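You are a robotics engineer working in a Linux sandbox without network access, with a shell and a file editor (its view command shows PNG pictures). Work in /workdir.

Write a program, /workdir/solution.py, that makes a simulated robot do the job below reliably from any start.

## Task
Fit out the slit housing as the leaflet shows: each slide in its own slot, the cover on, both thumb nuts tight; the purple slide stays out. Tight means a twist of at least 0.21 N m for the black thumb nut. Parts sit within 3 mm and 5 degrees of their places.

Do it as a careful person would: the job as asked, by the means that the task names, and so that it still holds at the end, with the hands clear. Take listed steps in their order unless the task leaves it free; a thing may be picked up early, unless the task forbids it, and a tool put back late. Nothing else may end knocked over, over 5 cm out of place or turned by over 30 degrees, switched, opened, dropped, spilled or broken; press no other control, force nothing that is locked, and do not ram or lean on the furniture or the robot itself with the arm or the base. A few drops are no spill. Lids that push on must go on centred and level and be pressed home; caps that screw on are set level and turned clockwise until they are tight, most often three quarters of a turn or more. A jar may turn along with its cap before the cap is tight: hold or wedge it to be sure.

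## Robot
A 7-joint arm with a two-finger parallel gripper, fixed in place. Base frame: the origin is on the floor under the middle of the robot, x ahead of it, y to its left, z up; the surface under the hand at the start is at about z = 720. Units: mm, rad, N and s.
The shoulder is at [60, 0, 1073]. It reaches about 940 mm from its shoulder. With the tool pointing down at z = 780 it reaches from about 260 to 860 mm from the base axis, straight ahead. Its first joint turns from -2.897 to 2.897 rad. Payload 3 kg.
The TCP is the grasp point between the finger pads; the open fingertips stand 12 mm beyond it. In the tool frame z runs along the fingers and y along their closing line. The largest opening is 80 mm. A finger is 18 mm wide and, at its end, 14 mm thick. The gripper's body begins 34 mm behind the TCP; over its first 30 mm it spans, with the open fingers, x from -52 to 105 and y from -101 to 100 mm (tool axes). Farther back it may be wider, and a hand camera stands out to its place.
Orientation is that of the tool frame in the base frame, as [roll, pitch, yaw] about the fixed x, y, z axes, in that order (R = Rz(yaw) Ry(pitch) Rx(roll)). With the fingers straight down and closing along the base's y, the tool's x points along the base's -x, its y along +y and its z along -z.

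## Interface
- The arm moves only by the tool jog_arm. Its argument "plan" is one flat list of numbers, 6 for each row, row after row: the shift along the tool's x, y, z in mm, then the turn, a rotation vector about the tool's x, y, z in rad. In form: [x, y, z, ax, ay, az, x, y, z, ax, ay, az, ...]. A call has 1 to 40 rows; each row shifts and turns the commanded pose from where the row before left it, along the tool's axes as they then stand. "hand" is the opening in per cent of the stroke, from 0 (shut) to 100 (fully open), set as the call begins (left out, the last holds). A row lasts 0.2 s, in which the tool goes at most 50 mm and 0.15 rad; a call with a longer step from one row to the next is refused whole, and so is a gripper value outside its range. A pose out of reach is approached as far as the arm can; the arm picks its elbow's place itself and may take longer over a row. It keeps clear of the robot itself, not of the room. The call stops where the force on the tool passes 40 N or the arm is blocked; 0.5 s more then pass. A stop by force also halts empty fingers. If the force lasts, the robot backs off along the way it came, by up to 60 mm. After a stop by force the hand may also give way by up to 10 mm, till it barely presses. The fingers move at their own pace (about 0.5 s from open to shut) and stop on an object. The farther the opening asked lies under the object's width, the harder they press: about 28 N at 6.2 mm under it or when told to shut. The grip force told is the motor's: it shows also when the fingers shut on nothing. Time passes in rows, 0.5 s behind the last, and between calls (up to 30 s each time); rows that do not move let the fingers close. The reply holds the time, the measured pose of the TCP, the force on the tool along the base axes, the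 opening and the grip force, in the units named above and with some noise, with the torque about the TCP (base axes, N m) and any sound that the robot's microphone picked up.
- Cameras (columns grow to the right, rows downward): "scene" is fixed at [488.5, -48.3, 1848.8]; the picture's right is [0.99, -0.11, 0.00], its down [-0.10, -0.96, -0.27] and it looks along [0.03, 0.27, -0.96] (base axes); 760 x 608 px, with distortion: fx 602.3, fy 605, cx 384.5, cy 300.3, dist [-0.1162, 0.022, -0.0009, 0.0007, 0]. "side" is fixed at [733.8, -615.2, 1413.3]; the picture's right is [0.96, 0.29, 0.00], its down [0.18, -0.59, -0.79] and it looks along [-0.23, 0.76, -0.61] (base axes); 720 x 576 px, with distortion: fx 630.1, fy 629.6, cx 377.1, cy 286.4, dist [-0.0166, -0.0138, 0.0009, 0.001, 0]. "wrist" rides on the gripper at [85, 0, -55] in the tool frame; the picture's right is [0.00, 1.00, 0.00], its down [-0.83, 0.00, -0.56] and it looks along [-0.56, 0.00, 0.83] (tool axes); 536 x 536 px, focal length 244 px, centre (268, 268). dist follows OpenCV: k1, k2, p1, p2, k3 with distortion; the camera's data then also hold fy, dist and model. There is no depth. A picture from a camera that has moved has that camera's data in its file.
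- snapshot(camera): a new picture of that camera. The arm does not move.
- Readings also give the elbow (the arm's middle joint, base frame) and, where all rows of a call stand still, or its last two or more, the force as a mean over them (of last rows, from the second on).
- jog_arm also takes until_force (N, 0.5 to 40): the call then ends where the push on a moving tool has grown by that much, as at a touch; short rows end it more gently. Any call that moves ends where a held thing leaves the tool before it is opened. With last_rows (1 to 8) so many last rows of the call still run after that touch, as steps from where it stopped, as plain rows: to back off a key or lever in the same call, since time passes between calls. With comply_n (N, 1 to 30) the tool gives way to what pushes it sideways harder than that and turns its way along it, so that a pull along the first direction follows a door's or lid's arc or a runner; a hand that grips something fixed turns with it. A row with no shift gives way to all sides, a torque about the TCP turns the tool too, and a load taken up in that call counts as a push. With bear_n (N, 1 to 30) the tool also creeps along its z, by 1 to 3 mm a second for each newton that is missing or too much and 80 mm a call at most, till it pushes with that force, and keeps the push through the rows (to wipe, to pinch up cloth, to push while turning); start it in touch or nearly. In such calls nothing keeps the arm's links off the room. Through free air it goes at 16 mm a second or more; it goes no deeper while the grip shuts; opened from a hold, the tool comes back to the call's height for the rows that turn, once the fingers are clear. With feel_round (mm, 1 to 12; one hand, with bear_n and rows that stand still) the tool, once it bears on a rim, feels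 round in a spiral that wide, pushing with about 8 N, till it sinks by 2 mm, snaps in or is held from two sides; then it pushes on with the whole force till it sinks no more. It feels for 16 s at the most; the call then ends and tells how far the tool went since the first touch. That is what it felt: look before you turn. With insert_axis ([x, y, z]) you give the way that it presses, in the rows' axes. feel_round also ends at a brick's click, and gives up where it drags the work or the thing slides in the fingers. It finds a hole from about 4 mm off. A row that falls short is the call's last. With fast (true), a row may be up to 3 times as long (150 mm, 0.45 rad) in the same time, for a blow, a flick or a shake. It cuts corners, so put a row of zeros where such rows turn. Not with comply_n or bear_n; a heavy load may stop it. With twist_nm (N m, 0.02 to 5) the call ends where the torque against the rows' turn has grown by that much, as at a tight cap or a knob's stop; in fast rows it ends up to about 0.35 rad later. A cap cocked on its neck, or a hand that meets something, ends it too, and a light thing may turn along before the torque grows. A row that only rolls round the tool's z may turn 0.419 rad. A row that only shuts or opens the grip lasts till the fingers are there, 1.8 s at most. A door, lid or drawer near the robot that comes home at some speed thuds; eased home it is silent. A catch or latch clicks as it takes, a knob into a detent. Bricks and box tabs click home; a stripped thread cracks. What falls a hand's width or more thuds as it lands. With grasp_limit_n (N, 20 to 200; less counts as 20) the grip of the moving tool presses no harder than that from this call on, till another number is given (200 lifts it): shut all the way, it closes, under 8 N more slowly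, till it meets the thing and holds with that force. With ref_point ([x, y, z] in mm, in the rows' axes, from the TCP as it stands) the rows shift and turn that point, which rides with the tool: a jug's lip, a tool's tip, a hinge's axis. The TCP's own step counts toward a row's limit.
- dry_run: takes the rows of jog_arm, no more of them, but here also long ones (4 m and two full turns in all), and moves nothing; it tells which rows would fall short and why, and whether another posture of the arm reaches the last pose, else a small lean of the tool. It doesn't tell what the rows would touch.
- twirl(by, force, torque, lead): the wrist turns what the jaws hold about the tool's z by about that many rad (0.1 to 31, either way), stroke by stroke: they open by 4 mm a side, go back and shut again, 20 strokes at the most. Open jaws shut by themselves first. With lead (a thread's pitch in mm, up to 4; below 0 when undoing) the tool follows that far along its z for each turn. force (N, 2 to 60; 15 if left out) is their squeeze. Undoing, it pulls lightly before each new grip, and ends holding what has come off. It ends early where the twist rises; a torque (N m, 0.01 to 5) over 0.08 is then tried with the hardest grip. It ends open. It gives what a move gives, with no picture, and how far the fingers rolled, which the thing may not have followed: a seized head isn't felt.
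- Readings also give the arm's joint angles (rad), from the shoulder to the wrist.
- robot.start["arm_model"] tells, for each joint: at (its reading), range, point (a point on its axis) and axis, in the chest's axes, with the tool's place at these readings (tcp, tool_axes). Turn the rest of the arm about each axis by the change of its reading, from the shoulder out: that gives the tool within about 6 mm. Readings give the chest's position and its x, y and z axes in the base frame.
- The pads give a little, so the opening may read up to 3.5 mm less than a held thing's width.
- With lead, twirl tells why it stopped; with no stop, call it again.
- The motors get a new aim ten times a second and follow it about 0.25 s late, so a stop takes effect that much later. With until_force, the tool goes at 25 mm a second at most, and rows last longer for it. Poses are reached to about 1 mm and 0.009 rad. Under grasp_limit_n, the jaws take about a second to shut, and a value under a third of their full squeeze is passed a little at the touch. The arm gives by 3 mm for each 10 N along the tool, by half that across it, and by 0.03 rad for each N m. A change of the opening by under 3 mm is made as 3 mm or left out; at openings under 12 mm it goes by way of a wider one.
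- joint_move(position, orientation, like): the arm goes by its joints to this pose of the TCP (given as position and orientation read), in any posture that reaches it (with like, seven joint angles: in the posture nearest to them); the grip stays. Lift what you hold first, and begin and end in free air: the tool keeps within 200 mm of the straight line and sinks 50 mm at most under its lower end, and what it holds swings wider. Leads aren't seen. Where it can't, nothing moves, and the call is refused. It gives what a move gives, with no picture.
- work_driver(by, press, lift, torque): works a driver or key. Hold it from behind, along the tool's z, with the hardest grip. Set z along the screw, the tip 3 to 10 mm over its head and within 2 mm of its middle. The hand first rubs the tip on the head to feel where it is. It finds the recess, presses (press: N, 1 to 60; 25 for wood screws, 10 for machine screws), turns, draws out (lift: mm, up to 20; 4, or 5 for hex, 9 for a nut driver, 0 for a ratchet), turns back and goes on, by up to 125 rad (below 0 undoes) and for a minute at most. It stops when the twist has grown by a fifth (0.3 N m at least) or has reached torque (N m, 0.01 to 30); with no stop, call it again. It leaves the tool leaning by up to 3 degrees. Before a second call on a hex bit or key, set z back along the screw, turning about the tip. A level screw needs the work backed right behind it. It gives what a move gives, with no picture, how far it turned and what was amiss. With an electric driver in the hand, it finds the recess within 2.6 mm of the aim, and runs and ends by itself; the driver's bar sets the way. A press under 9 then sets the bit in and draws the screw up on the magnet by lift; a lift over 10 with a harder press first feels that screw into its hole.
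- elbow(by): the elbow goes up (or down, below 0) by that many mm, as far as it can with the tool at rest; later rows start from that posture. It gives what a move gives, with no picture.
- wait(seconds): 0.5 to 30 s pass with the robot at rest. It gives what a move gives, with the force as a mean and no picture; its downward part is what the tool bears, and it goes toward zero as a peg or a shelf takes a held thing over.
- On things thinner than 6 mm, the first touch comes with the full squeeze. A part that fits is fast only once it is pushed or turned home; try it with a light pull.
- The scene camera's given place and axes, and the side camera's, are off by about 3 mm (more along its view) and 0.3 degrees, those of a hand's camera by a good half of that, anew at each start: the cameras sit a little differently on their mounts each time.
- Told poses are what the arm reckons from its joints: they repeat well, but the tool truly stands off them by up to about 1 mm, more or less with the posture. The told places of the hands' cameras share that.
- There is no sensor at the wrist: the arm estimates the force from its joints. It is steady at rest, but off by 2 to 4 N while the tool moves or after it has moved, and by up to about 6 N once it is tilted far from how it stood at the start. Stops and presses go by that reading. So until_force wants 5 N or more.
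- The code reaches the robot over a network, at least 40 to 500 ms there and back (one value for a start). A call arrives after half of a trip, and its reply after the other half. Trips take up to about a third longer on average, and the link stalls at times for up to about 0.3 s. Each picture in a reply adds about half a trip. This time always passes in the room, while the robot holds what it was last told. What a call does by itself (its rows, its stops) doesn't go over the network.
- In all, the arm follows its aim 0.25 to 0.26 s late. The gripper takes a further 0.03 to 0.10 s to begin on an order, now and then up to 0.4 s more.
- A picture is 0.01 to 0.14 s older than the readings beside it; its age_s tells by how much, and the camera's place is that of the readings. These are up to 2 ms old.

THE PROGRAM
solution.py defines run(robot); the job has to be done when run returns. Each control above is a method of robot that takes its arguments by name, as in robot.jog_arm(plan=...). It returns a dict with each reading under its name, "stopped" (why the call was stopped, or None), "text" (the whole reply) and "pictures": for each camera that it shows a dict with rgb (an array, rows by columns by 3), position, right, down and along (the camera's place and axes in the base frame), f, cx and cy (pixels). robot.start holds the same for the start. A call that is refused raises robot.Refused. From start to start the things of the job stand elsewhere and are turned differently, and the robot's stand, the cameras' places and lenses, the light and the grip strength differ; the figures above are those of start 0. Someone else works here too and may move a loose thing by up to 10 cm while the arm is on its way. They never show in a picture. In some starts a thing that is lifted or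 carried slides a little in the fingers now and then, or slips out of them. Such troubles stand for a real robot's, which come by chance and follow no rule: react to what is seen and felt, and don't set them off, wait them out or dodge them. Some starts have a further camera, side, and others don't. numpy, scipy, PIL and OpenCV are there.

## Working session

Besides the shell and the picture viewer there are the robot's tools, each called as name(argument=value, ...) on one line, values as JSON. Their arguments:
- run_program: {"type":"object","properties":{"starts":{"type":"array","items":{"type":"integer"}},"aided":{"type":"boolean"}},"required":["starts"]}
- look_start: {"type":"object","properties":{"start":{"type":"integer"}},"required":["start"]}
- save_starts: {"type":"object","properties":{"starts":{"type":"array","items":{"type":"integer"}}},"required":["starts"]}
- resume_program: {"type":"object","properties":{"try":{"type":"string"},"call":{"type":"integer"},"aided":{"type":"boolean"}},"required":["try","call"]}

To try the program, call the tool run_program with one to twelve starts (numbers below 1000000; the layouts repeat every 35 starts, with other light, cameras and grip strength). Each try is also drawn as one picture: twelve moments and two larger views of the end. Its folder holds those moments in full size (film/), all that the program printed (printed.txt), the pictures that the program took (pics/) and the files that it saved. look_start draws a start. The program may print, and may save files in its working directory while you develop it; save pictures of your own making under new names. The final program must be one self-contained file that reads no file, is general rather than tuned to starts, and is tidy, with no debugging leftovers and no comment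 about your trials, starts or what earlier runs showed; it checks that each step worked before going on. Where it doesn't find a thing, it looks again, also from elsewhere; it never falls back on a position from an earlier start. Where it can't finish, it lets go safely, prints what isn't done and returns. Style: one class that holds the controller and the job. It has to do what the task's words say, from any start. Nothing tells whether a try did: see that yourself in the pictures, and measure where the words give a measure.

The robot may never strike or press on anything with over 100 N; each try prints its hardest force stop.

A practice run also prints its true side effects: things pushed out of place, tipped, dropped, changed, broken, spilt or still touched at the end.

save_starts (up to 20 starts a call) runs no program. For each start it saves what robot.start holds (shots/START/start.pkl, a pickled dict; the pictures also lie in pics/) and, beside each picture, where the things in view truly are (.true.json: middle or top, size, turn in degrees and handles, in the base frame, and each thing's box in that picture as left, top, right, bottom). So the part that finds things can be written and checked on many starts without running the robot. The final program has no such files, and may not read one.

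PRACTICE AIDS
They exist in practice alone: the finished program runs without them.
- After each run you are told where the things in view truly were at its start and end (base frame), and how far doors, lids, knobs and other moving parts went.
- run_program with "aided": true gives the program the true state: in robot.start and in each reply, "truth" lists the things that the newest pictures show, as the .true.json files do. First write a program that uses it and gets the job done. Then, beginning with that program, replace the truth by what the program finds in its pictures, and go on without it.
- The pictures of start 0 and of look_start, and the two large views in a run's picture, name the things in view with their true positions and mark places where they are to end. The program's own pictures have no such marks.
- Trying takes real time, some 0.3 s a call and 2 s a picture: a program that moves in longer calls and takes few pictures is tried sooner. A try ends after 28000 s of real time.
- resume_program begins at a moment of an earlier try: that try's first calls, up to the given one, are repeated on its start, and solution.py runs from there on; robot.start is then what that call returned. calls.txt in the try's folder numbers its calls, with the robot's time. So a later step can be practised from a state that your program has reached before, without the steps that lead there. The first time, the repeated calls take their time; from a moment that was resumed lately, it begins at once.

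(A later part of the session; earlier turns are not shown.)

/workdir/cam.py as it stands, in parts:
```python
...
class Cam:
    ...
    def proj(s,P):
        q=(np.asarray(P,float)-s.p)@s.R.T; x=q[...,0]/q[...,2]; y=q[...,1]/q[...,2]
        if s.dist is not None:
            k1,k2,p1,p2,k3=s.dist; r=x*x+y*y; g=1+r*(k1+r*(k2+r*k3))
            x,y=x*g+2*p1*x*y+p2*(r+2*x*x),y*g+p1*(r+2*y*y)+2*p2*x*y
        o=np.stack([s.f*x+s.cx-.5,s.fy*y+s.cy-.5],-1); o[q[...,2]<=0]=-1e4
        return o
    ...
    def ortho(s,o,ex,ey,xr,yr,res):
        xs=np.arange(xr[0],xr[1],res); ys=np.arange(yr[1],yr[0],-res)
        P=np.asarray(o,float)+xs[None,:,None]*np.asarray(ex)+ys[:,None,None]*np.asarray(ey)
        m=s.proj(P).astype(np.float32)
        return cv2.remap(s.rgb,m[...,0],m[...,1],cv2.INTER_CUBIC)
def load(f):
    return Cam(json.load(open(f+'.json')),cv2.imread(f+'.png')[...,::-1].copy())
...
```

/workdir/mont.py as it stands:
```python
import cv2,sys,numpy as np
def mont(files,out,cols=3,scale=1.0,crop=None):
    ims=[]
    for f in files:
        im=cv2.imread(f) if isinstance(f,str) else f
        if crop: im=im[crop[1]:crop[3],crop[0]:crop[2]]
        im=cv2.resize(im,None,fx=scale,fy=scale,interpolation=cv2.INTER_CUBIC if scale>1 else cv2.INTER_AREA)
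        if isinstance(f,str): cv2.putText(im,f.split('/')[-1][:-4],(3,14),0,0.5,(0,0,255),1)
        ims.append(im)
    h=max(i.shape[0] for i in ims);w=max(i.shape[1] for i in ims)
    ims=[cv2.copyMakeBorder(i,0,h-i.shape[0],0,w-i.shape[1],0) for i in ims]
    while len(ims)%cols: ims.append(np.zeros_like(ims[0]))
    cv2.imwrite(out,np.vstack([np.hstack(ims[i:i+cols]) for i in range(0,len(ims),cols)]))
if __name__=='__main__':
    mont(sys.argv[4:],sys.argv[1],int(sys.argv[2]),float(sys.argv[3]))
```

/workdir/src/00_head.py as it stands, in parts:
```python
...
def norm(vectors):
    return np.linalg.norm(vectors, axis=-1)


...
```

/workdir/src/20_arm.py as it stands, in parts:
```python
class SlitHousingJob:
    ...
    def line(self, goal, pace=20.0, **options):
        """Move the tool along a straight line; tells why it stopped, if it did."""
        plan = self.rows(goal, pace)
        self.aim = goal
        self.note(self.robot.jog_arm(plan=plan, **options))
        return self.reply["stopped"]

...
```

run_program(starts=[0,1,2,3,4,5,6,7,8,9,10,11])

```text
start 0: the program ran to its end; ended at 32 s after 33 calls; force stops 0; side effects: none; picture: runs/009_start0/film.png
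truly, at the start (base frame, mm): yellow attenuator slide middle [285.0, 546.0, 725.0], turned 3.0 degrees; green nickel filter slide middle [340.0, 248.0, 728.0], turned 48.0 degrees; red divergence slit slide middle [404.0, 175.0, 725.0], turned -108.0 degrees; blue beam mask slide middle [307.0, 277.0, 725.0], turned -100.0 degrees; white scatter slit slide middle [464.0, 559.0, 725.0], turned -84.0 degrees; brass foil cassette middle [412.0, 402.0, 749.0], turned -86.0 degrees; brass foil cassette middle [475.0, 462.0, 749.0], turned -25.0 degrees; slotted cover middle [831.0, 4.0, 737.0], turned 19.0 degrees; black thumb nut middle [597.0, 17.0, 733.0], turned 156.0 degrees; black thumb nut middle [465.0, 119.0, 733.0], turned 67.0 degrees; purple pinhole slide middle [286.0, 414.0, 759.0], turned -45.0 degrees; slide block middle [297.0, 403.0, 736.0], turned -45.0 degrees
truly, at the end (base frame, mm): yellow attenuator slide middle [285.0, 546.0, 725.0], turned 3.0 degrees; green nickel filter slide middle [340.0, 248.0, 728.0], turned 48.0 degrees; red divergence slit slide middle [404.0, 175.0, 725.0], turned -108.0 degrees; blue beam mask slide middle [307.0, 277.0, 725.0], turned -100.0 degrees; white scatter slit slide middle [464.0, 559.0, 725.0], turned -84.0 degrees; brass foil cassette middle [412.0, 402.0, 749.0], turned -86.0 degrees; brass foil cassette middle [475.0, 462.0, 749.0], turned -25.0 degrees; slotted cover middle [831.0, 4.0, 737.0], turned 19.0 degrees; black thumb nut middle [597.0, 17.0, 733.0], turned 156.0 degrees; black thumb nut middle [465.0, 119.0, 733.0], turned 67.0 degrees; leaflet middle [671.0, 303.0, 853.0], turned -45.0 degrees; cover rest middle [831.0, 4.0, 727.0], turned -71.0 degrees

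start 1: the program ran to its end; ended at 42 s after 34 calls; force stops 0; side effects: none; picture: runs/009_start1/film.png
truly, at the start (base frame, mm): yellow attenuator slide middle [275.0, 544.0, 725.0], turned -71.0 degrees; green nickel filter slide middle [190.0, 380.0, 725.0], turned 61.0 degrees; red divergence slit slide middle [429.0, 329.0, 757.0], turned -123.0 degrees; blue beam mask slide middle [282.0, 297.0, 725.0], turned 84.0 degrees; white scatter slit slide middle [334.0, 512.0, 725.0], turned -33.0 degrees; brass foil cassette middle [142.0, 628.0, 749.0], turned 143.0 degrees; brass foil cassette middle [398.0, 578.0, 749.0], turned 66.0 degrees; slotted cover middle [737.0, 119.0, 737.0], turned 50.0 degrees; black thumb nut middle [501.0, 283.0, 733.0], turned -168.0 degrees; black thumb nut middle [764.0, 23.0, 733.0], turned 55.0 degrees; leaflet middle [600.0, 374.0, 853.0], turned -45.0 degrees
truly, at the end (base frame, mm): yellow attenuator slide middle [275.0, 544.0, 725.0], turned -71.0 degrees; green nickel filter slide middle [190.0, 380.0, 725.0], turned 61.0 degrees; red divergence slit slide middle [429.0, 329.0, 757.0], turned -123.0 degrees; blue beam mask slide middle [282.0, 297.0, 725.0], turned 84.0 degrees; white scatter slit slide middle [334.0, 512.0, 725.0], turned -33.0 degrees; brass foil cassette middle [142.0, 628.0, 749.0], turned 143.0 degrees; brass foil cassette middle [398.0, 578.0, 749.0], turned 66.0 degrees; slotted cover middle [737.0, 119.0, 737.0], turned 50.0 degrees; black thumb nut middle [501.0, 283.0, 733.0], turned -168.0 degrees; black thumb nut middle [764.0, 23.0, 733.0], turned 55.0 degrees; leaflet middle [600.0, 374.0, 853.0], turned -45.0 degrees; cover rest middle [737.0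, 119.0, 727.0], turned -40.0 degrees; slide block middle [226.0, 474.0, 736.0], turned -45.0 degrees

start 2: the program ran to its end; ended at 35 s after 33 calls; force stops 0; side effects: none; picture: runs/009_start2/film.png
truly, at the start (base frame, mm): yellow attenuator slide middle [333.0, 243.0, 725.0], turned 74.0 degrees; green nickel filter slide middle [327.0, 362.0, 732.0], turned 45.0 degrees; red divergence slit slide middle [79.0, 611.0, 725.0], turned 96.0 degrees; blue beam mask slide middle [373.0, 662.0, 725.0], turned -157.0 degrees; white scatter slit slide middle [426.0, 191.0, 725.0], turned -123.0 degrees; brass foil cassette middle [268.0, 681.0, 749.0], turned 83.0 degrees; brass foil cassette middle [175.0, 505.0, 749.0], turned -125.0 degrees; slotted cover middle [672.0, 125.0, 737.0], turned 51.0 degrees; black thumb nut middle [831.0, 163.0, 733.0], turned -95.0 degrees; black thumb nut middle [502.0, 133.0, 733.0], turned 103.0 degrees; leaflet middle [553.0, 453.0, 853.0], turned -41.0 degrees; purple pinhole slide middle [215.0, 556.0, 759.0], turned -45.0 degrees; slide block middle [226.0, 544.0, 736.0], turned -45.0 degrees; cover rest middle [672.0, 125.0, 727.0], turned -39.0 degrees
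truly, at the end (base frame, mm): yellow attenuator slide middle [333.0, 243.0, 725.0], turned 74.0 degrees; green nickel filter slide middle [327.0, 362.0, 732.0], turned 45.0 degrees; red divergence slit slide middle [79.0, 611.0, 725.0], turned 96.0 degrees; blue beam mask slide middle [373.0, 662.0, 725.0], turned -157.0 degrees; white scatter slit slide middle [426.0, 191.0, 725.0], turned -123.0 degrees; brass foil cassette middle [268.0, 681.0, 749.0], turned 83.0 degrees; brass foil cassette middle [175.0, 505.0, 749.0], turned -125.0 degrees; slotted cover middle [672.0, 125.0, 737.0], turned 51.0 degrees; black thumb nut middle [831.0, 163.0, 733.0], turned -95.0 degrees; black thumb nut middle [502.0, 133.0, 733.0], turned 103.0 degrees; cover rest middle [672.0, 125.0, 727.0], turned -39.0 degrees; leaflet middle [553.0, 453.0, 853.0], turned -41.0 degrees

start 3: the program ran to its end; ended at 35 s after 32 calls; force stops 0; side effects: none; picture: runs/009_start3/film.png
truly, at the start (base frame, mm): yellow attenuator slide middle [352.0, 240.0, 725.0], turned 140.0 degrees; green nickel filter slide middle [151.0, 388.0, 725.0], turned -61.0 degrees; red divergence slit slide middle [265.0, 584.0, 725.0], turned 27.0 degrees; blue beam mask slide middle [310.0, 303.0, 727.0], turned 45.0 degrees; white scatter slit slide middle [239.0, 320.0, 725.0], turned -90.0 degrees; brass foil cassette middle [38.0, 527.0, 749.0], turned 54.0 degrees; brass foil cassette middle [359.0, 585.0, 749.0], turned -147.0 degrees; slotted cover middle [741.0, 107.0, 737.0], turned 56.0 degrees; black thumb nut middle [447.0, 169.0, 733.0], turned 111.0 degrees; black thumb nut middle [391.0, 194.0, 733.0], turned -48.0 degrees; purple pinhole slide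 middle [180.0, 520.0, 759.0], turned -45.0 degrees; slide block middle [191.0, 509.0, 736.0], turned -45.0 degrees
truly, at the end (base frame, mm): yellow attenuator slide middle [352.0, 240.0, 725.0], turned 140.0 degrees; green nickel filter slide middle [151.0, 388.0, 725.0], turned -61.0 degrees; red divergence slit slide middle [265.0, 584.0, 725.0], turned 27.0 degrees; blue beam mask slide middle [310.0, 303.0, 727.0], turned 45.0 degrees; white scatter slit slide middle [239.0, 320.0, 725.0], turned -90.0 degrees; brass foil cassette middle [38.0, 527.0, 749.0], turned 54.0 degrees; brass foil cassette middle [359.0, 585.0, 749.0], turned -147.0 degrees; slotted cover middle [741.0, 107.0, 737.0], turned 56.0 degrees; black thumb nut middle [447.0, 169.0, 733.0], turned 111.0 degrees; black thumb nut middle [391.0, 194.0, 733.0], turned -48.0 degrees; leaflet middle [560.0, 389.0, 853.0], turned -47.0 degrees; cover rest middle [741.0, 107.0, 727.0], turned -34.0 degrees; slide block middle [191.0, 509.0, 736.0], turned -45.0 degrees

start 4: the program ran to its end; ended at 36 s after 33 calls; force stops 0; side effects: none; picture: runs/009_start4/film.png
truly, at the start (base frame, mm): yellow attenuator slide middle [318.0, 607.0, 728.0], turned -135.0 degrees; green nickel filter slide middle [315.0, 802.0, 725.0], turned -59.0 degrees; red divergence slit slide middle [33.0, 722.0, 725.0], turned 109.0 degrees; blue beam mask slide middle [222.0, 780.0, 725.0], turned 124.0 degrees; white scatter slit slide middle [219.0, 528.0, 728.0], turned 10.0 degrees; brass foil cassette middle [159.0, 566.0, 749.0], turned 173.0 degrees; brass foil cassette middle [274.0, 680.0, 749.0], turned 11.0 degrees; slotted cover middle [682.0, 303.0, 737.0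], turned 41.0 degrees; black thumb nut middle [502.0, 423.0, 733.0], turned 57.0 degrees; black thumb nut middle [405.0, 343.0, 733.0], turned 3.0 degrees; leaflet middle [529.0, 586.0, 853.0], turned -45.0 degrees; cover rest middle [682.0, 303.0, 727.0], turned -49.0 degrees
truly, at the end (base frame, mm): yellow attenuator slide middle [318.0, 607.0, 728.0], turned -135.0 degrees; green nickel filter slide middle [315.0, 802.0, 725.0], turned -59.0 degrees; red divergence slit slide middle [33.0, 722.0, 725.0], turned 109.0 degrees; blue beam mask slide middle [222.0, 780.0, 725.0], turned 124.0 degrees; white scatter slit slide middle [219.0, 528.0, 728.0], turned 10.0 degrees; brass foil cassette middle [159.0, 566.0, 749.0], turned 173.0 degrees; brass foil cassette middle [274.0, 680.0, 749.0], turned 11.0 degrees; slotted cover middle [682.0, 303.0, 737.0], turned 41.0 degrees; black thumb nut middle [502.0, 423.0, 733.0], turned 57.0 degrees; black thumb nut middle [405.0, 343.0, 733.0], turned 3.0 degrees; leaflet middle [529.0, 586.0, 853.0], turned -45.0 degrees; cover rest middle [682.0, 303.0, 727.0], turned -49.0 degrees

start 5: the program ran to its end; ended at 42 s after 35 calls; force stops 0; side effects: none; picture: runs/009_start5/film.png
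truly, at the start (base frame, mm): yellow attenuator slide middle [796.0, 186.0, 725.0], turned 53.0 degrees; green nickel filter slide middle [753.0, 314.0, 725.0], turned -80.0 degrees; red divergence slit slide middle [552.0, 278.0, 725.0], turned -34.0 degrees; blue beam mask slide middle [743.0, 99.0, 725.0], turned 26.0 degrees; white scatter slit slide middle [566.0, 42.0, 725.0], turned -101.0 degrees; brass foil cassette middle [569.0, 331.0, 749.0], turned 9.0 degrees; brass foil cassette middle [890.0, 214.0, 749.0], turned -20.0 degrees; slotted cover middle [721.0, -470.0, 737.0], turned 12.0 degrees; black thumb nut middle [569.0, -180.0, 733.0], turned 29.0 degrees; black thumb nut middle [543.0, -128.0, 733.0], turned -174.0 degrees
truly, at the end (base frame, mm): yellow attenuator slide middle [796.0, 186.0, 725.0], turned 53.0 degrees; green nickel filter slide middle [753.0, 314.0, 725.0], turned -80.0 degrees; red divergence slit slide middle [552.0, 278.0, 725.0], turned -34.0 degrees; blue beam mask slide middle [743.0, 99.0, 725.0], turned 26.0 degrees; white scatter slit slide middle [566.0, 42.0, 725.0], turned -101.0 degrees; brass foil cassette middle [569.0, 331.0, 749.0], turned 9.0 degrees; brass foil cassette middle [890.0, 214.0, 749.0], turned -20.0 degrees; slotted cover middle [721.0, -470.0, 737.0], turned 12.0 degrees; black thumb nut middle [569.0, -180.0, 733.0], turned 29.0 degrees; black thumb nut middle [543.0, -128.0, 733.0], turned -174.0 degrees; leaflet middle [795.0, -167.0, 853.0], turned -89.0 degrees; cover rest middle [721.0, -470.0, 727.0], turned -78.0 degrees; slide block middle [645.0, 175.0, 736.0], turned -90.0 degrees

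start 6: the program ran to its end; ended at 37 s after 34 calls; force stops 0; side effects: none; picture: runs/009_start6/film.png
truly, at the start (base frame, mm): yellow attenuator slide middle [279.0, 446.0, 725.0], turned -111.0 degrees; green nickel filter slide middle [497.0, 571.0, 725.0], turned 156.0 degrees; red divergence slit slide middle [485.0, 413.0, 727.0], turned -45.0 degrees; blue beam mask slide middle [211.0, 515.0, 725.0], turned -37.0 degrees; white scatter slit slide middle [385.0, 322.0, 725.0], turned -108.0 degrees; brass foil cassette middle [331.0, 390.0, 749.0], turned 64.0 degrees; brass foil cassette middle [454.0, 503.0, 749.0], turned -32.0 degrees; slotted cover middle [884.0, 116.0, 737.0], turned 44.0 degrees; black thumb nut middle [928.0, -63.0, 733.0], turned -19.0 degrees; black thumb nut middle [529.0, 227.0, 733.0], turned 142.0 degrees; purple pinhole slide middle [356.0, 485.0, 759.0], turned -45.0 degrees; slide block middle [368.0, 474.0, 736.0], turned -45.0 degrees
truly, at the end (base frame, mm): yellow attenuator slide middle [279.0, 446.0, 725.0], turned -111.0 degrees; green nickel filter slide middle [497.0, 571.0, 725.0], turned 156.0 degrees; red divergence slit slide middle [485.0, 413.0, 727.0], turned -45.0 degrees; blue beam mask slide middle [211.0, 515.0, 725.0], turned -37.0 degrees; white scatter slit slide middle [385.0, 322.0, 725.0], turned -108.0 degrees; brass foil cassette middle [331.0, 390.0, 749.0], turned 64.0 degrees; brass foil cassette middle [454.0, 503.0, 749.0], turned -32.0 degrees; slotted cover middle [884.0, 116.0, 737.0], turned 44.0 degrees; black thumb nut middle [928.0, -63.0, 733.0], turned -19.0 degrees; black thumb nut middle [529.0, 227.0, 733.0], turned 142.0 degrees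; leaflet middle [741.0, 374.0, 853.0], turned -45.0 degrees; cover rest middle [884.0, 116.0, 727.0], turned -46.0 degrees

start 7: the program ran to its end; ended at 43 s after 34 calls; force stops 0; side effects: none; picture: runs/009_start7/film.png
truly, at the start (base frame, mm): yellow attenuator slide middle [312.0, 413.0, 725.0], turned -70.0 degrees; green nickel filter slide middle [256.0, 656.0, 725.0], turned 4.0 degrees; red divergence slit slide middle [457.0, 617.0, 725.0], turned 143.0 degrees; blue beam mask slide middle [442.0, 497.0, 749.0], turned 54.0 degrees; white scatter slit slide middle [171.0, 547.0, 725.0], turned -131.0 degrees; brass foil cassette middle [250.0, 476.0, 749.0], turned 125.0 degrees; brass foil cassette middle [407.0, 334.0, 749.0], turned -112.0 degrees; slotted cover middle [861.0, 108.0, 737.0], turned 29.0 degrees; black thumb nut middle [499.0, 245.0, 733.0], turned 84.0 degrees; black thumb nut middle [587.0, 167.0, 733.0], turned 82.0 degrees; purple pinhole slide middle [338.0, 526.0, 759.0], turned -36.0 degrees; slide block middle [351.0, 516.0, 736.0], turned -36.0 degrees; leaflet middle [705.0, 381.0, 853.0], turned -50.0 degrees
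truly, at the end (base frame, mm): yellow attenuator slide middle [312.0, 413.0, 725.0], turned -70.0 degrees; green nickel filter slide middle [256.0, 656.0, 725.0], turned 4.0 degrees; red divergence slit slide middle [457.0, 617.0, 725.0], turned 143.0 degrees; blue beam mask slide middle [442.0, 497.0, 749.0], turned 54.0 degrees; white scatter slit slide middle [171.0, 547.0, 725.0], turned -131.0 degrees; brass foil cassette middle [250.0, 476.0, 749.0], turned 125.0 degrees; brass foil cassette middle [407.0, 334.0, 749.0], turned -112.0 degrees; slotted cover middle [861.0, 108.0, 737.0], turned 29.0 degrees; black thumb nut middle [499.0, 245.0, 733.0], turned 84.0 degrees; black thumb nut middle [587.0, 167.0, 733.0], turned 82.0 degrees; leaflet middle [705.0, 381.0, 853.0], turned -50.0 degrees; cover rest middle [861.0, 108.0, 727.0], turned -61.0 degrees; slide block middle [351.0, 516.0, 736.0], turned -36.0 degrees

start 8: the program ran to its end; ended at 43 s after 35 calls; force stops 0; side effects: none; picture: runs/009_start8/film.png
truly, at the start (base frame, mm): yellow attenuator slide middle [182.0, 533.0, 728.0], turned 94.0 degrees; green nickel filter slide middle [193.0, 475.0, 725.0], turned 5.0 degrees; red divergence slit slide middle [308.0, 663.0, 729.0], turned -143.0 degrees; blue beam mask slide middle [-37.0, 776.0, 725.0], turned 43.0 degrees; white scatter slit slide middle [293.0, 534.0, 727.0], turned 90.0 degrees; brass foil cassette middle [-71.0, 692.0, 749.0], turned -160.0 degrees; brass foil cassette middle [17.0, 692.0, 749.0], turned -93.0 degrees; slotted cover middle [594.0, 644.0, 737.0], turned 104.0 degrees; black thumb nut middle [406.0, 517.0, 733.0], turned -62.0 degrees; black thumb nut middle [439.0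, 629.0, 733.0], turned -160.0 degrees; cover rest middle [594.0, 644.0, 727.0], turned 14.0 degrees; leaflet middle [260.0, 789.0, 853.0], turned 0.0 degrees
truly, at the end (base frame, mm): yellow attenuator slide middle [182.0, 533.0, 728.0], turned 94.0 degrees; green nickel filter slide middle [193.0, 475.0, 725.0], turned 5.0 degrees; red divergence slit slide middle [308.0, 663.0, 729.0], turned -143.0 degrees; blue beam mask slide middle [-37.0, 776.0, 725.0], turned 43.0 degrees; white scatter slit slide middle [293.0, 534.0, 727.0], turned 90.0 degrees; brass foil cassette middle [-71.0, 692.0, 749.0], turned -160.0 degrees; brass foil cassette middle [17.0, 692.0, 749.0], turned -93.0 degrees; slotted cover middle [594.0, 644.0, 737.0], turned 104.0 degrees; black thumb nut middle [406.0, 517.0, 733.0], turned -62.0 degrees; black thumb nut middle [439.0, 629.0, 733.0], turned -160.0 degrees; leaflet middle [260.0, 789.0, 853.0], turned 0.0 degrees; cover rest middle [594.0, 644.0, 727.0], turned 14.0 degrees

start 9: the program ran to its end; ended at 41 s after 32 calls; force stops 0; side effects: none; picture: runs/009_start9/film.png
truly, at the start (base frame, mm): yellow attenuator slide middle [384.0, 132.0, 725.0], turned -173.0 degrees; green nickel filter slide middle [359.0, 244.0, 728.0], turned 45.0 degrees; red divergence slit slide middle [69.0, 515.0, 725.0], turned 118.0 degrees; blue beam mask slide middle [253.0, 340.0, 725.0], turned 144.0 degrees; white scatter slit slide middle [402.0, 575.0, 725.0], turned 66.0 degrees; brass foil cassette middle [152.0, 621.0, 749.0], turned -11.0 degrees; brass foil cassette middle [306.0, 506.0, 749.0], turned -60.0 degrees; slotted cover middle [695.0, 58.0, 737.0], turned 54.0 degrees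; black thumb nut middle [774.0, -41.0, 733.0], turned -23.0 degrees; black thumb nut middle [558.0, 57.0, 733.0], turned 93.0 degrees; purple pinhole slide middle [215.0, 485.0, 759.0], turned -45.0 degrees; slide block middle [226.0, 474.0, 736.0], turned -45.0 degrees
truly, at the end (base frame, mm): yellow attenuator slide middle [384.0, 132.0, 725.0], turned -173.0 degrees; green nickel filter slide middle [359.0, 244.0, 728.0], turned 45.0 degrees; red divergence slit slide middle [69.0, 515.0, 725.0], turned 118.0 degrees; blue beam mask slide middle [253.0, 340.0, 725.0], turned 144.0 degrees; white scatter slit slide middle [402.0, 575.0, 725.0], turned 66.0 degrees; brass foil cassette middle [152.0, 621.0, 749.0], turned -11.0 degrees; brass foil cassette middle [306.0, 506.0, 749.0], turned -60.0 degrees; slotted cover middle [695.0, 58.0, 737.0], turned 54.0 degrees; black thumb nut middle [774.0, -41.0, 733.0], turned -23.0 degrees; black thumb nut middle [558.0, 57.0, 733.0], turned 93.0 degrees; leaflet middle [600.0, 374.0, 853.0], turned -45.0 degrees; cover rest middle [695.0, 58.0, 727.0], turned -36.0 degrees; slide block middle [226.0, 474.0, 736.0], turned -45.0 degrees

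start 10: the program ran to its end; ended at 38 s after 34 calls; force stops 0; side effects: none; picture: runs/009_start10/film.png
truly, at the start (base frame, mm): yellow attenuator slide middle [337.0, 669.0, 725.0], turned -59.0 degrees; green nickel filter slide middle [538.0, 624.0, 725.0], turned 2.0 degrees; red divergence slit slide middle [402.0, 586.0, 725.0], turned -139.0 degrees; blue beam mask slide middle [240.0, 637.0, 725.0], turned -88.0 degrees; white scatter slit slide middle [449.0, 453.0, 728.0], turned -16.0 degrees; brass foil cassette middle [188.0, 546.0, 749.0], turned 48.0 degrees; brass foil cassette middle [307.0, 383.0, 749.0], turned -7.0 degrees; slotted cover middle [846.0, 51.0, 737.0], turned 31.0 degrees; black thumb nut middle [410.0, 318.0, 733.0], turned -148.0 degrees; black thumb nut middle [469.0, 285.0, 733.0], turned -67.0 degrees; purple pinhole slide middle [321.0, 520.0, 759.0], turned -45.0 degrees
truly, at the end (base frame, mm): yellow attenuator slide middle [337.0, 669.0, 725.0], turned -59.0 degrees; green nickel filter slide middle [538.0, 624.0, 725.0], turned 2.0 degrees; red divergence slit slide middle [402.0, 586.0, 725.0], turned -139.0 degrees; blue beam mask slide middle [240.0, 637.0, 725.0], turned -88.0 degrees; white scatter slit slide middle [449.0, 453.0, 728.0], turned -16.0 degrees; brass foil cassette middle [188.0, 546.0, 749.0], turned 48.0 degrees; brass foil cassette middle [307.0, 383.0, 749.0], turned -7.0 degrees; slotted cover middle [846.0, 51.0, 737.0], turned 31.0 degrees; black thumb nut middle [410.0, 318.0, 733.0], turned -148.0 degrees; black thumb nut middle [469.0, 285.0, 733.0], turned -67.0 degrees; leaflet middle [706.0, 409.0, 853.0], turned -45.0 degrees; cover rest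 middle [846.0, 51.0, 727.0], turned -59.0 degrees; slide block middle [332.0, 509.0, 736.0], turned -45.0 degrees

start 11: the program ran to its end; ended at 34 s after 33 calls; force stops 0; side effects: none; picture: runs/009_start11/film.png
truly, at the start (base frame, mm): yellow attenuator slide middle [6.0, 466.0, 725.0], turned 167.0 degrees; green nickel filter slide middle [253.0, 606.0, 728.0], turned -88.0 degrees; red divergence slit slide middle [392.0, 606.0, 727.0], turned -90.0 degrees; blue beam mask slide middle [239.0, 453.0, 725.0], turned 165.0 degrees; white scatter slit slide middle [372.0, 473.0, 725.0], turned 174.0 degrees; brass foil cassette middle [129.0, 737.0, 749.0], turned 6.0 degrees; brass foil cassette middle [136.0, 454.0, 749.0], turned -137.0 degrees; slotted cover middle [713.0, 564.0, 737.0], turned 98.0 degrees; black thumb nut middle [490.0, 485.0, 733.0], turned 70.0 degrees; black thumb nut middle [609.0, 490.0, 733.0], turned 12.0 degrees; purple pinhole slide middle [59.0, 545.0, 759.0], turned 0.0 degrees; slide block middle [75.0, 545.0, 736.0], turned 0.0 degrees; leaflet middle [410.0, 739.0, 853.0], turned 0.0 degrees
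truly, at the end (base frame, mm): yellow attenuator slide middle [6.0, 466.0, 725.0], turned 167.0 degrees; green nickel filter slide middle [253.0, 606.0, 728.0], turned -88.0 degrees; red divergence slit slide middle [392.0, 606.0, 727.0], turned -90.0 degrees; blue beam mask slide middle [239.0, 453.0, 725.0], turned 165.0 degrees; white scatter slit slide middle [372.0, 473.0, 725.0], turned 174.0 degrees; brass foil cassette middle [129.0, 737.0, 749.0], turned 6.0 degrees; brass foil cassette middle [136.0, 454.0, 749.0], turned -137.0 degrees; slotted cover middle [713.0, 564.0, 737.0], turned 98.0 degrees; black thumb nut middle [490.0, 485.0, 733.0], turned 70.0 degrees; black thumb nut middle [609.0, 490.0, 733.0], turned 12.0 degrees; leaflet middle [410.0, 739.0, 853.0], turned 0.0 degrees; cover rest middle [713.0, 564.0, 727.0], turned 8.0 degrees
```

```bash
cd /workdir; python3 -c "
from cam import *
from mont import mont
L=lambda f:load('runs/'+f+'_wrist')
def o(c,p,a,xr,yr,res,lab=''):
    a=np.radians(a); ex=np.array([np.cos(a),np.sin(a),0]); ey=np.array([-ex[1],ex[0],0])
    im=c.ortho(p,ex,ey,xr,yr,res)[...,::-1].copy(); k=1/res
    for x in range(xr[0],xr[1],5 if res<.2 else 10):
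        u=int((x-xr[0])*k); cv2.line(im,(u,0),(u,8),(0,0,255),1)
        if x%20==0: cv2.putText(im,str(x),(u,20),0,.4,(0,0,255))
        for y in range(yr[0],yr[1],5 if res<.2 else 10): cv2.circle(im,(u,int((yr[1]-y)*k)),1 if x==0 or y==0 else 0,(0,255,255))
    cv2.putText(im,lab,(0,im.shape[0]-5),0,.5,(0,0,255)); return im
import glob
def best(run,p,k=0):
    cs=[load(f[:-4]) for f in sorted(glob.glob(f'runs/{run}/pics/*wrist.png'))[1:]]
    cs=[c for c in cs if 0<c.proj(np.array([p]))[0][1]<330 and 20<c.proj(np.array([p]))[0][0]<516]
    return sorted(cs,key=lambda c:np.linalg.norm(c.p-p))[k]
R=(-40,40);ims=[]
ims.append(o(L('004_start1/pics/035'),[282,297,726],84,R,R,.17,'blue 726'))
ims.append(o(L('004_start1/pics/035'),[282,297,733.5],84,R,R,.17,'blue 733'))
ims.append(o(L('004_start1/pics/040'),[215,485,789],-45,R,R,.17,'purple 789'))
ims.append(o(L('004_start1/pics/045'),[398,578,755],66,R,R,.17,'cas 755'))
ims.append(o(L('004_start1/pics/045'),[398,578,779],66,R,R,.17,'cas 779'))
ims.append(o(L('004_start1/pics/009'),[501,283,746],0,R,R,.17,'nut 746'))
mont(ims,'v/a.png',3); a=cv2.imread('v/a.png')
b=o(best('009_start9',[695,58,740]),[695,58,740],54,(-160,160),(-50,50),.225,'cover')
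b2=o(best('009_start9',[695,58,740]),[695,58,734],54,(-160,160),(-50,50),.225,'cover734')
mont([a,np.vstack([b])],'v/a.png',1); cv2.imwrite('v/a.png',cv2.imread('v/a.png')[:a.shape[0]+b.shape[0]])
"

```

```text
(no output)
```

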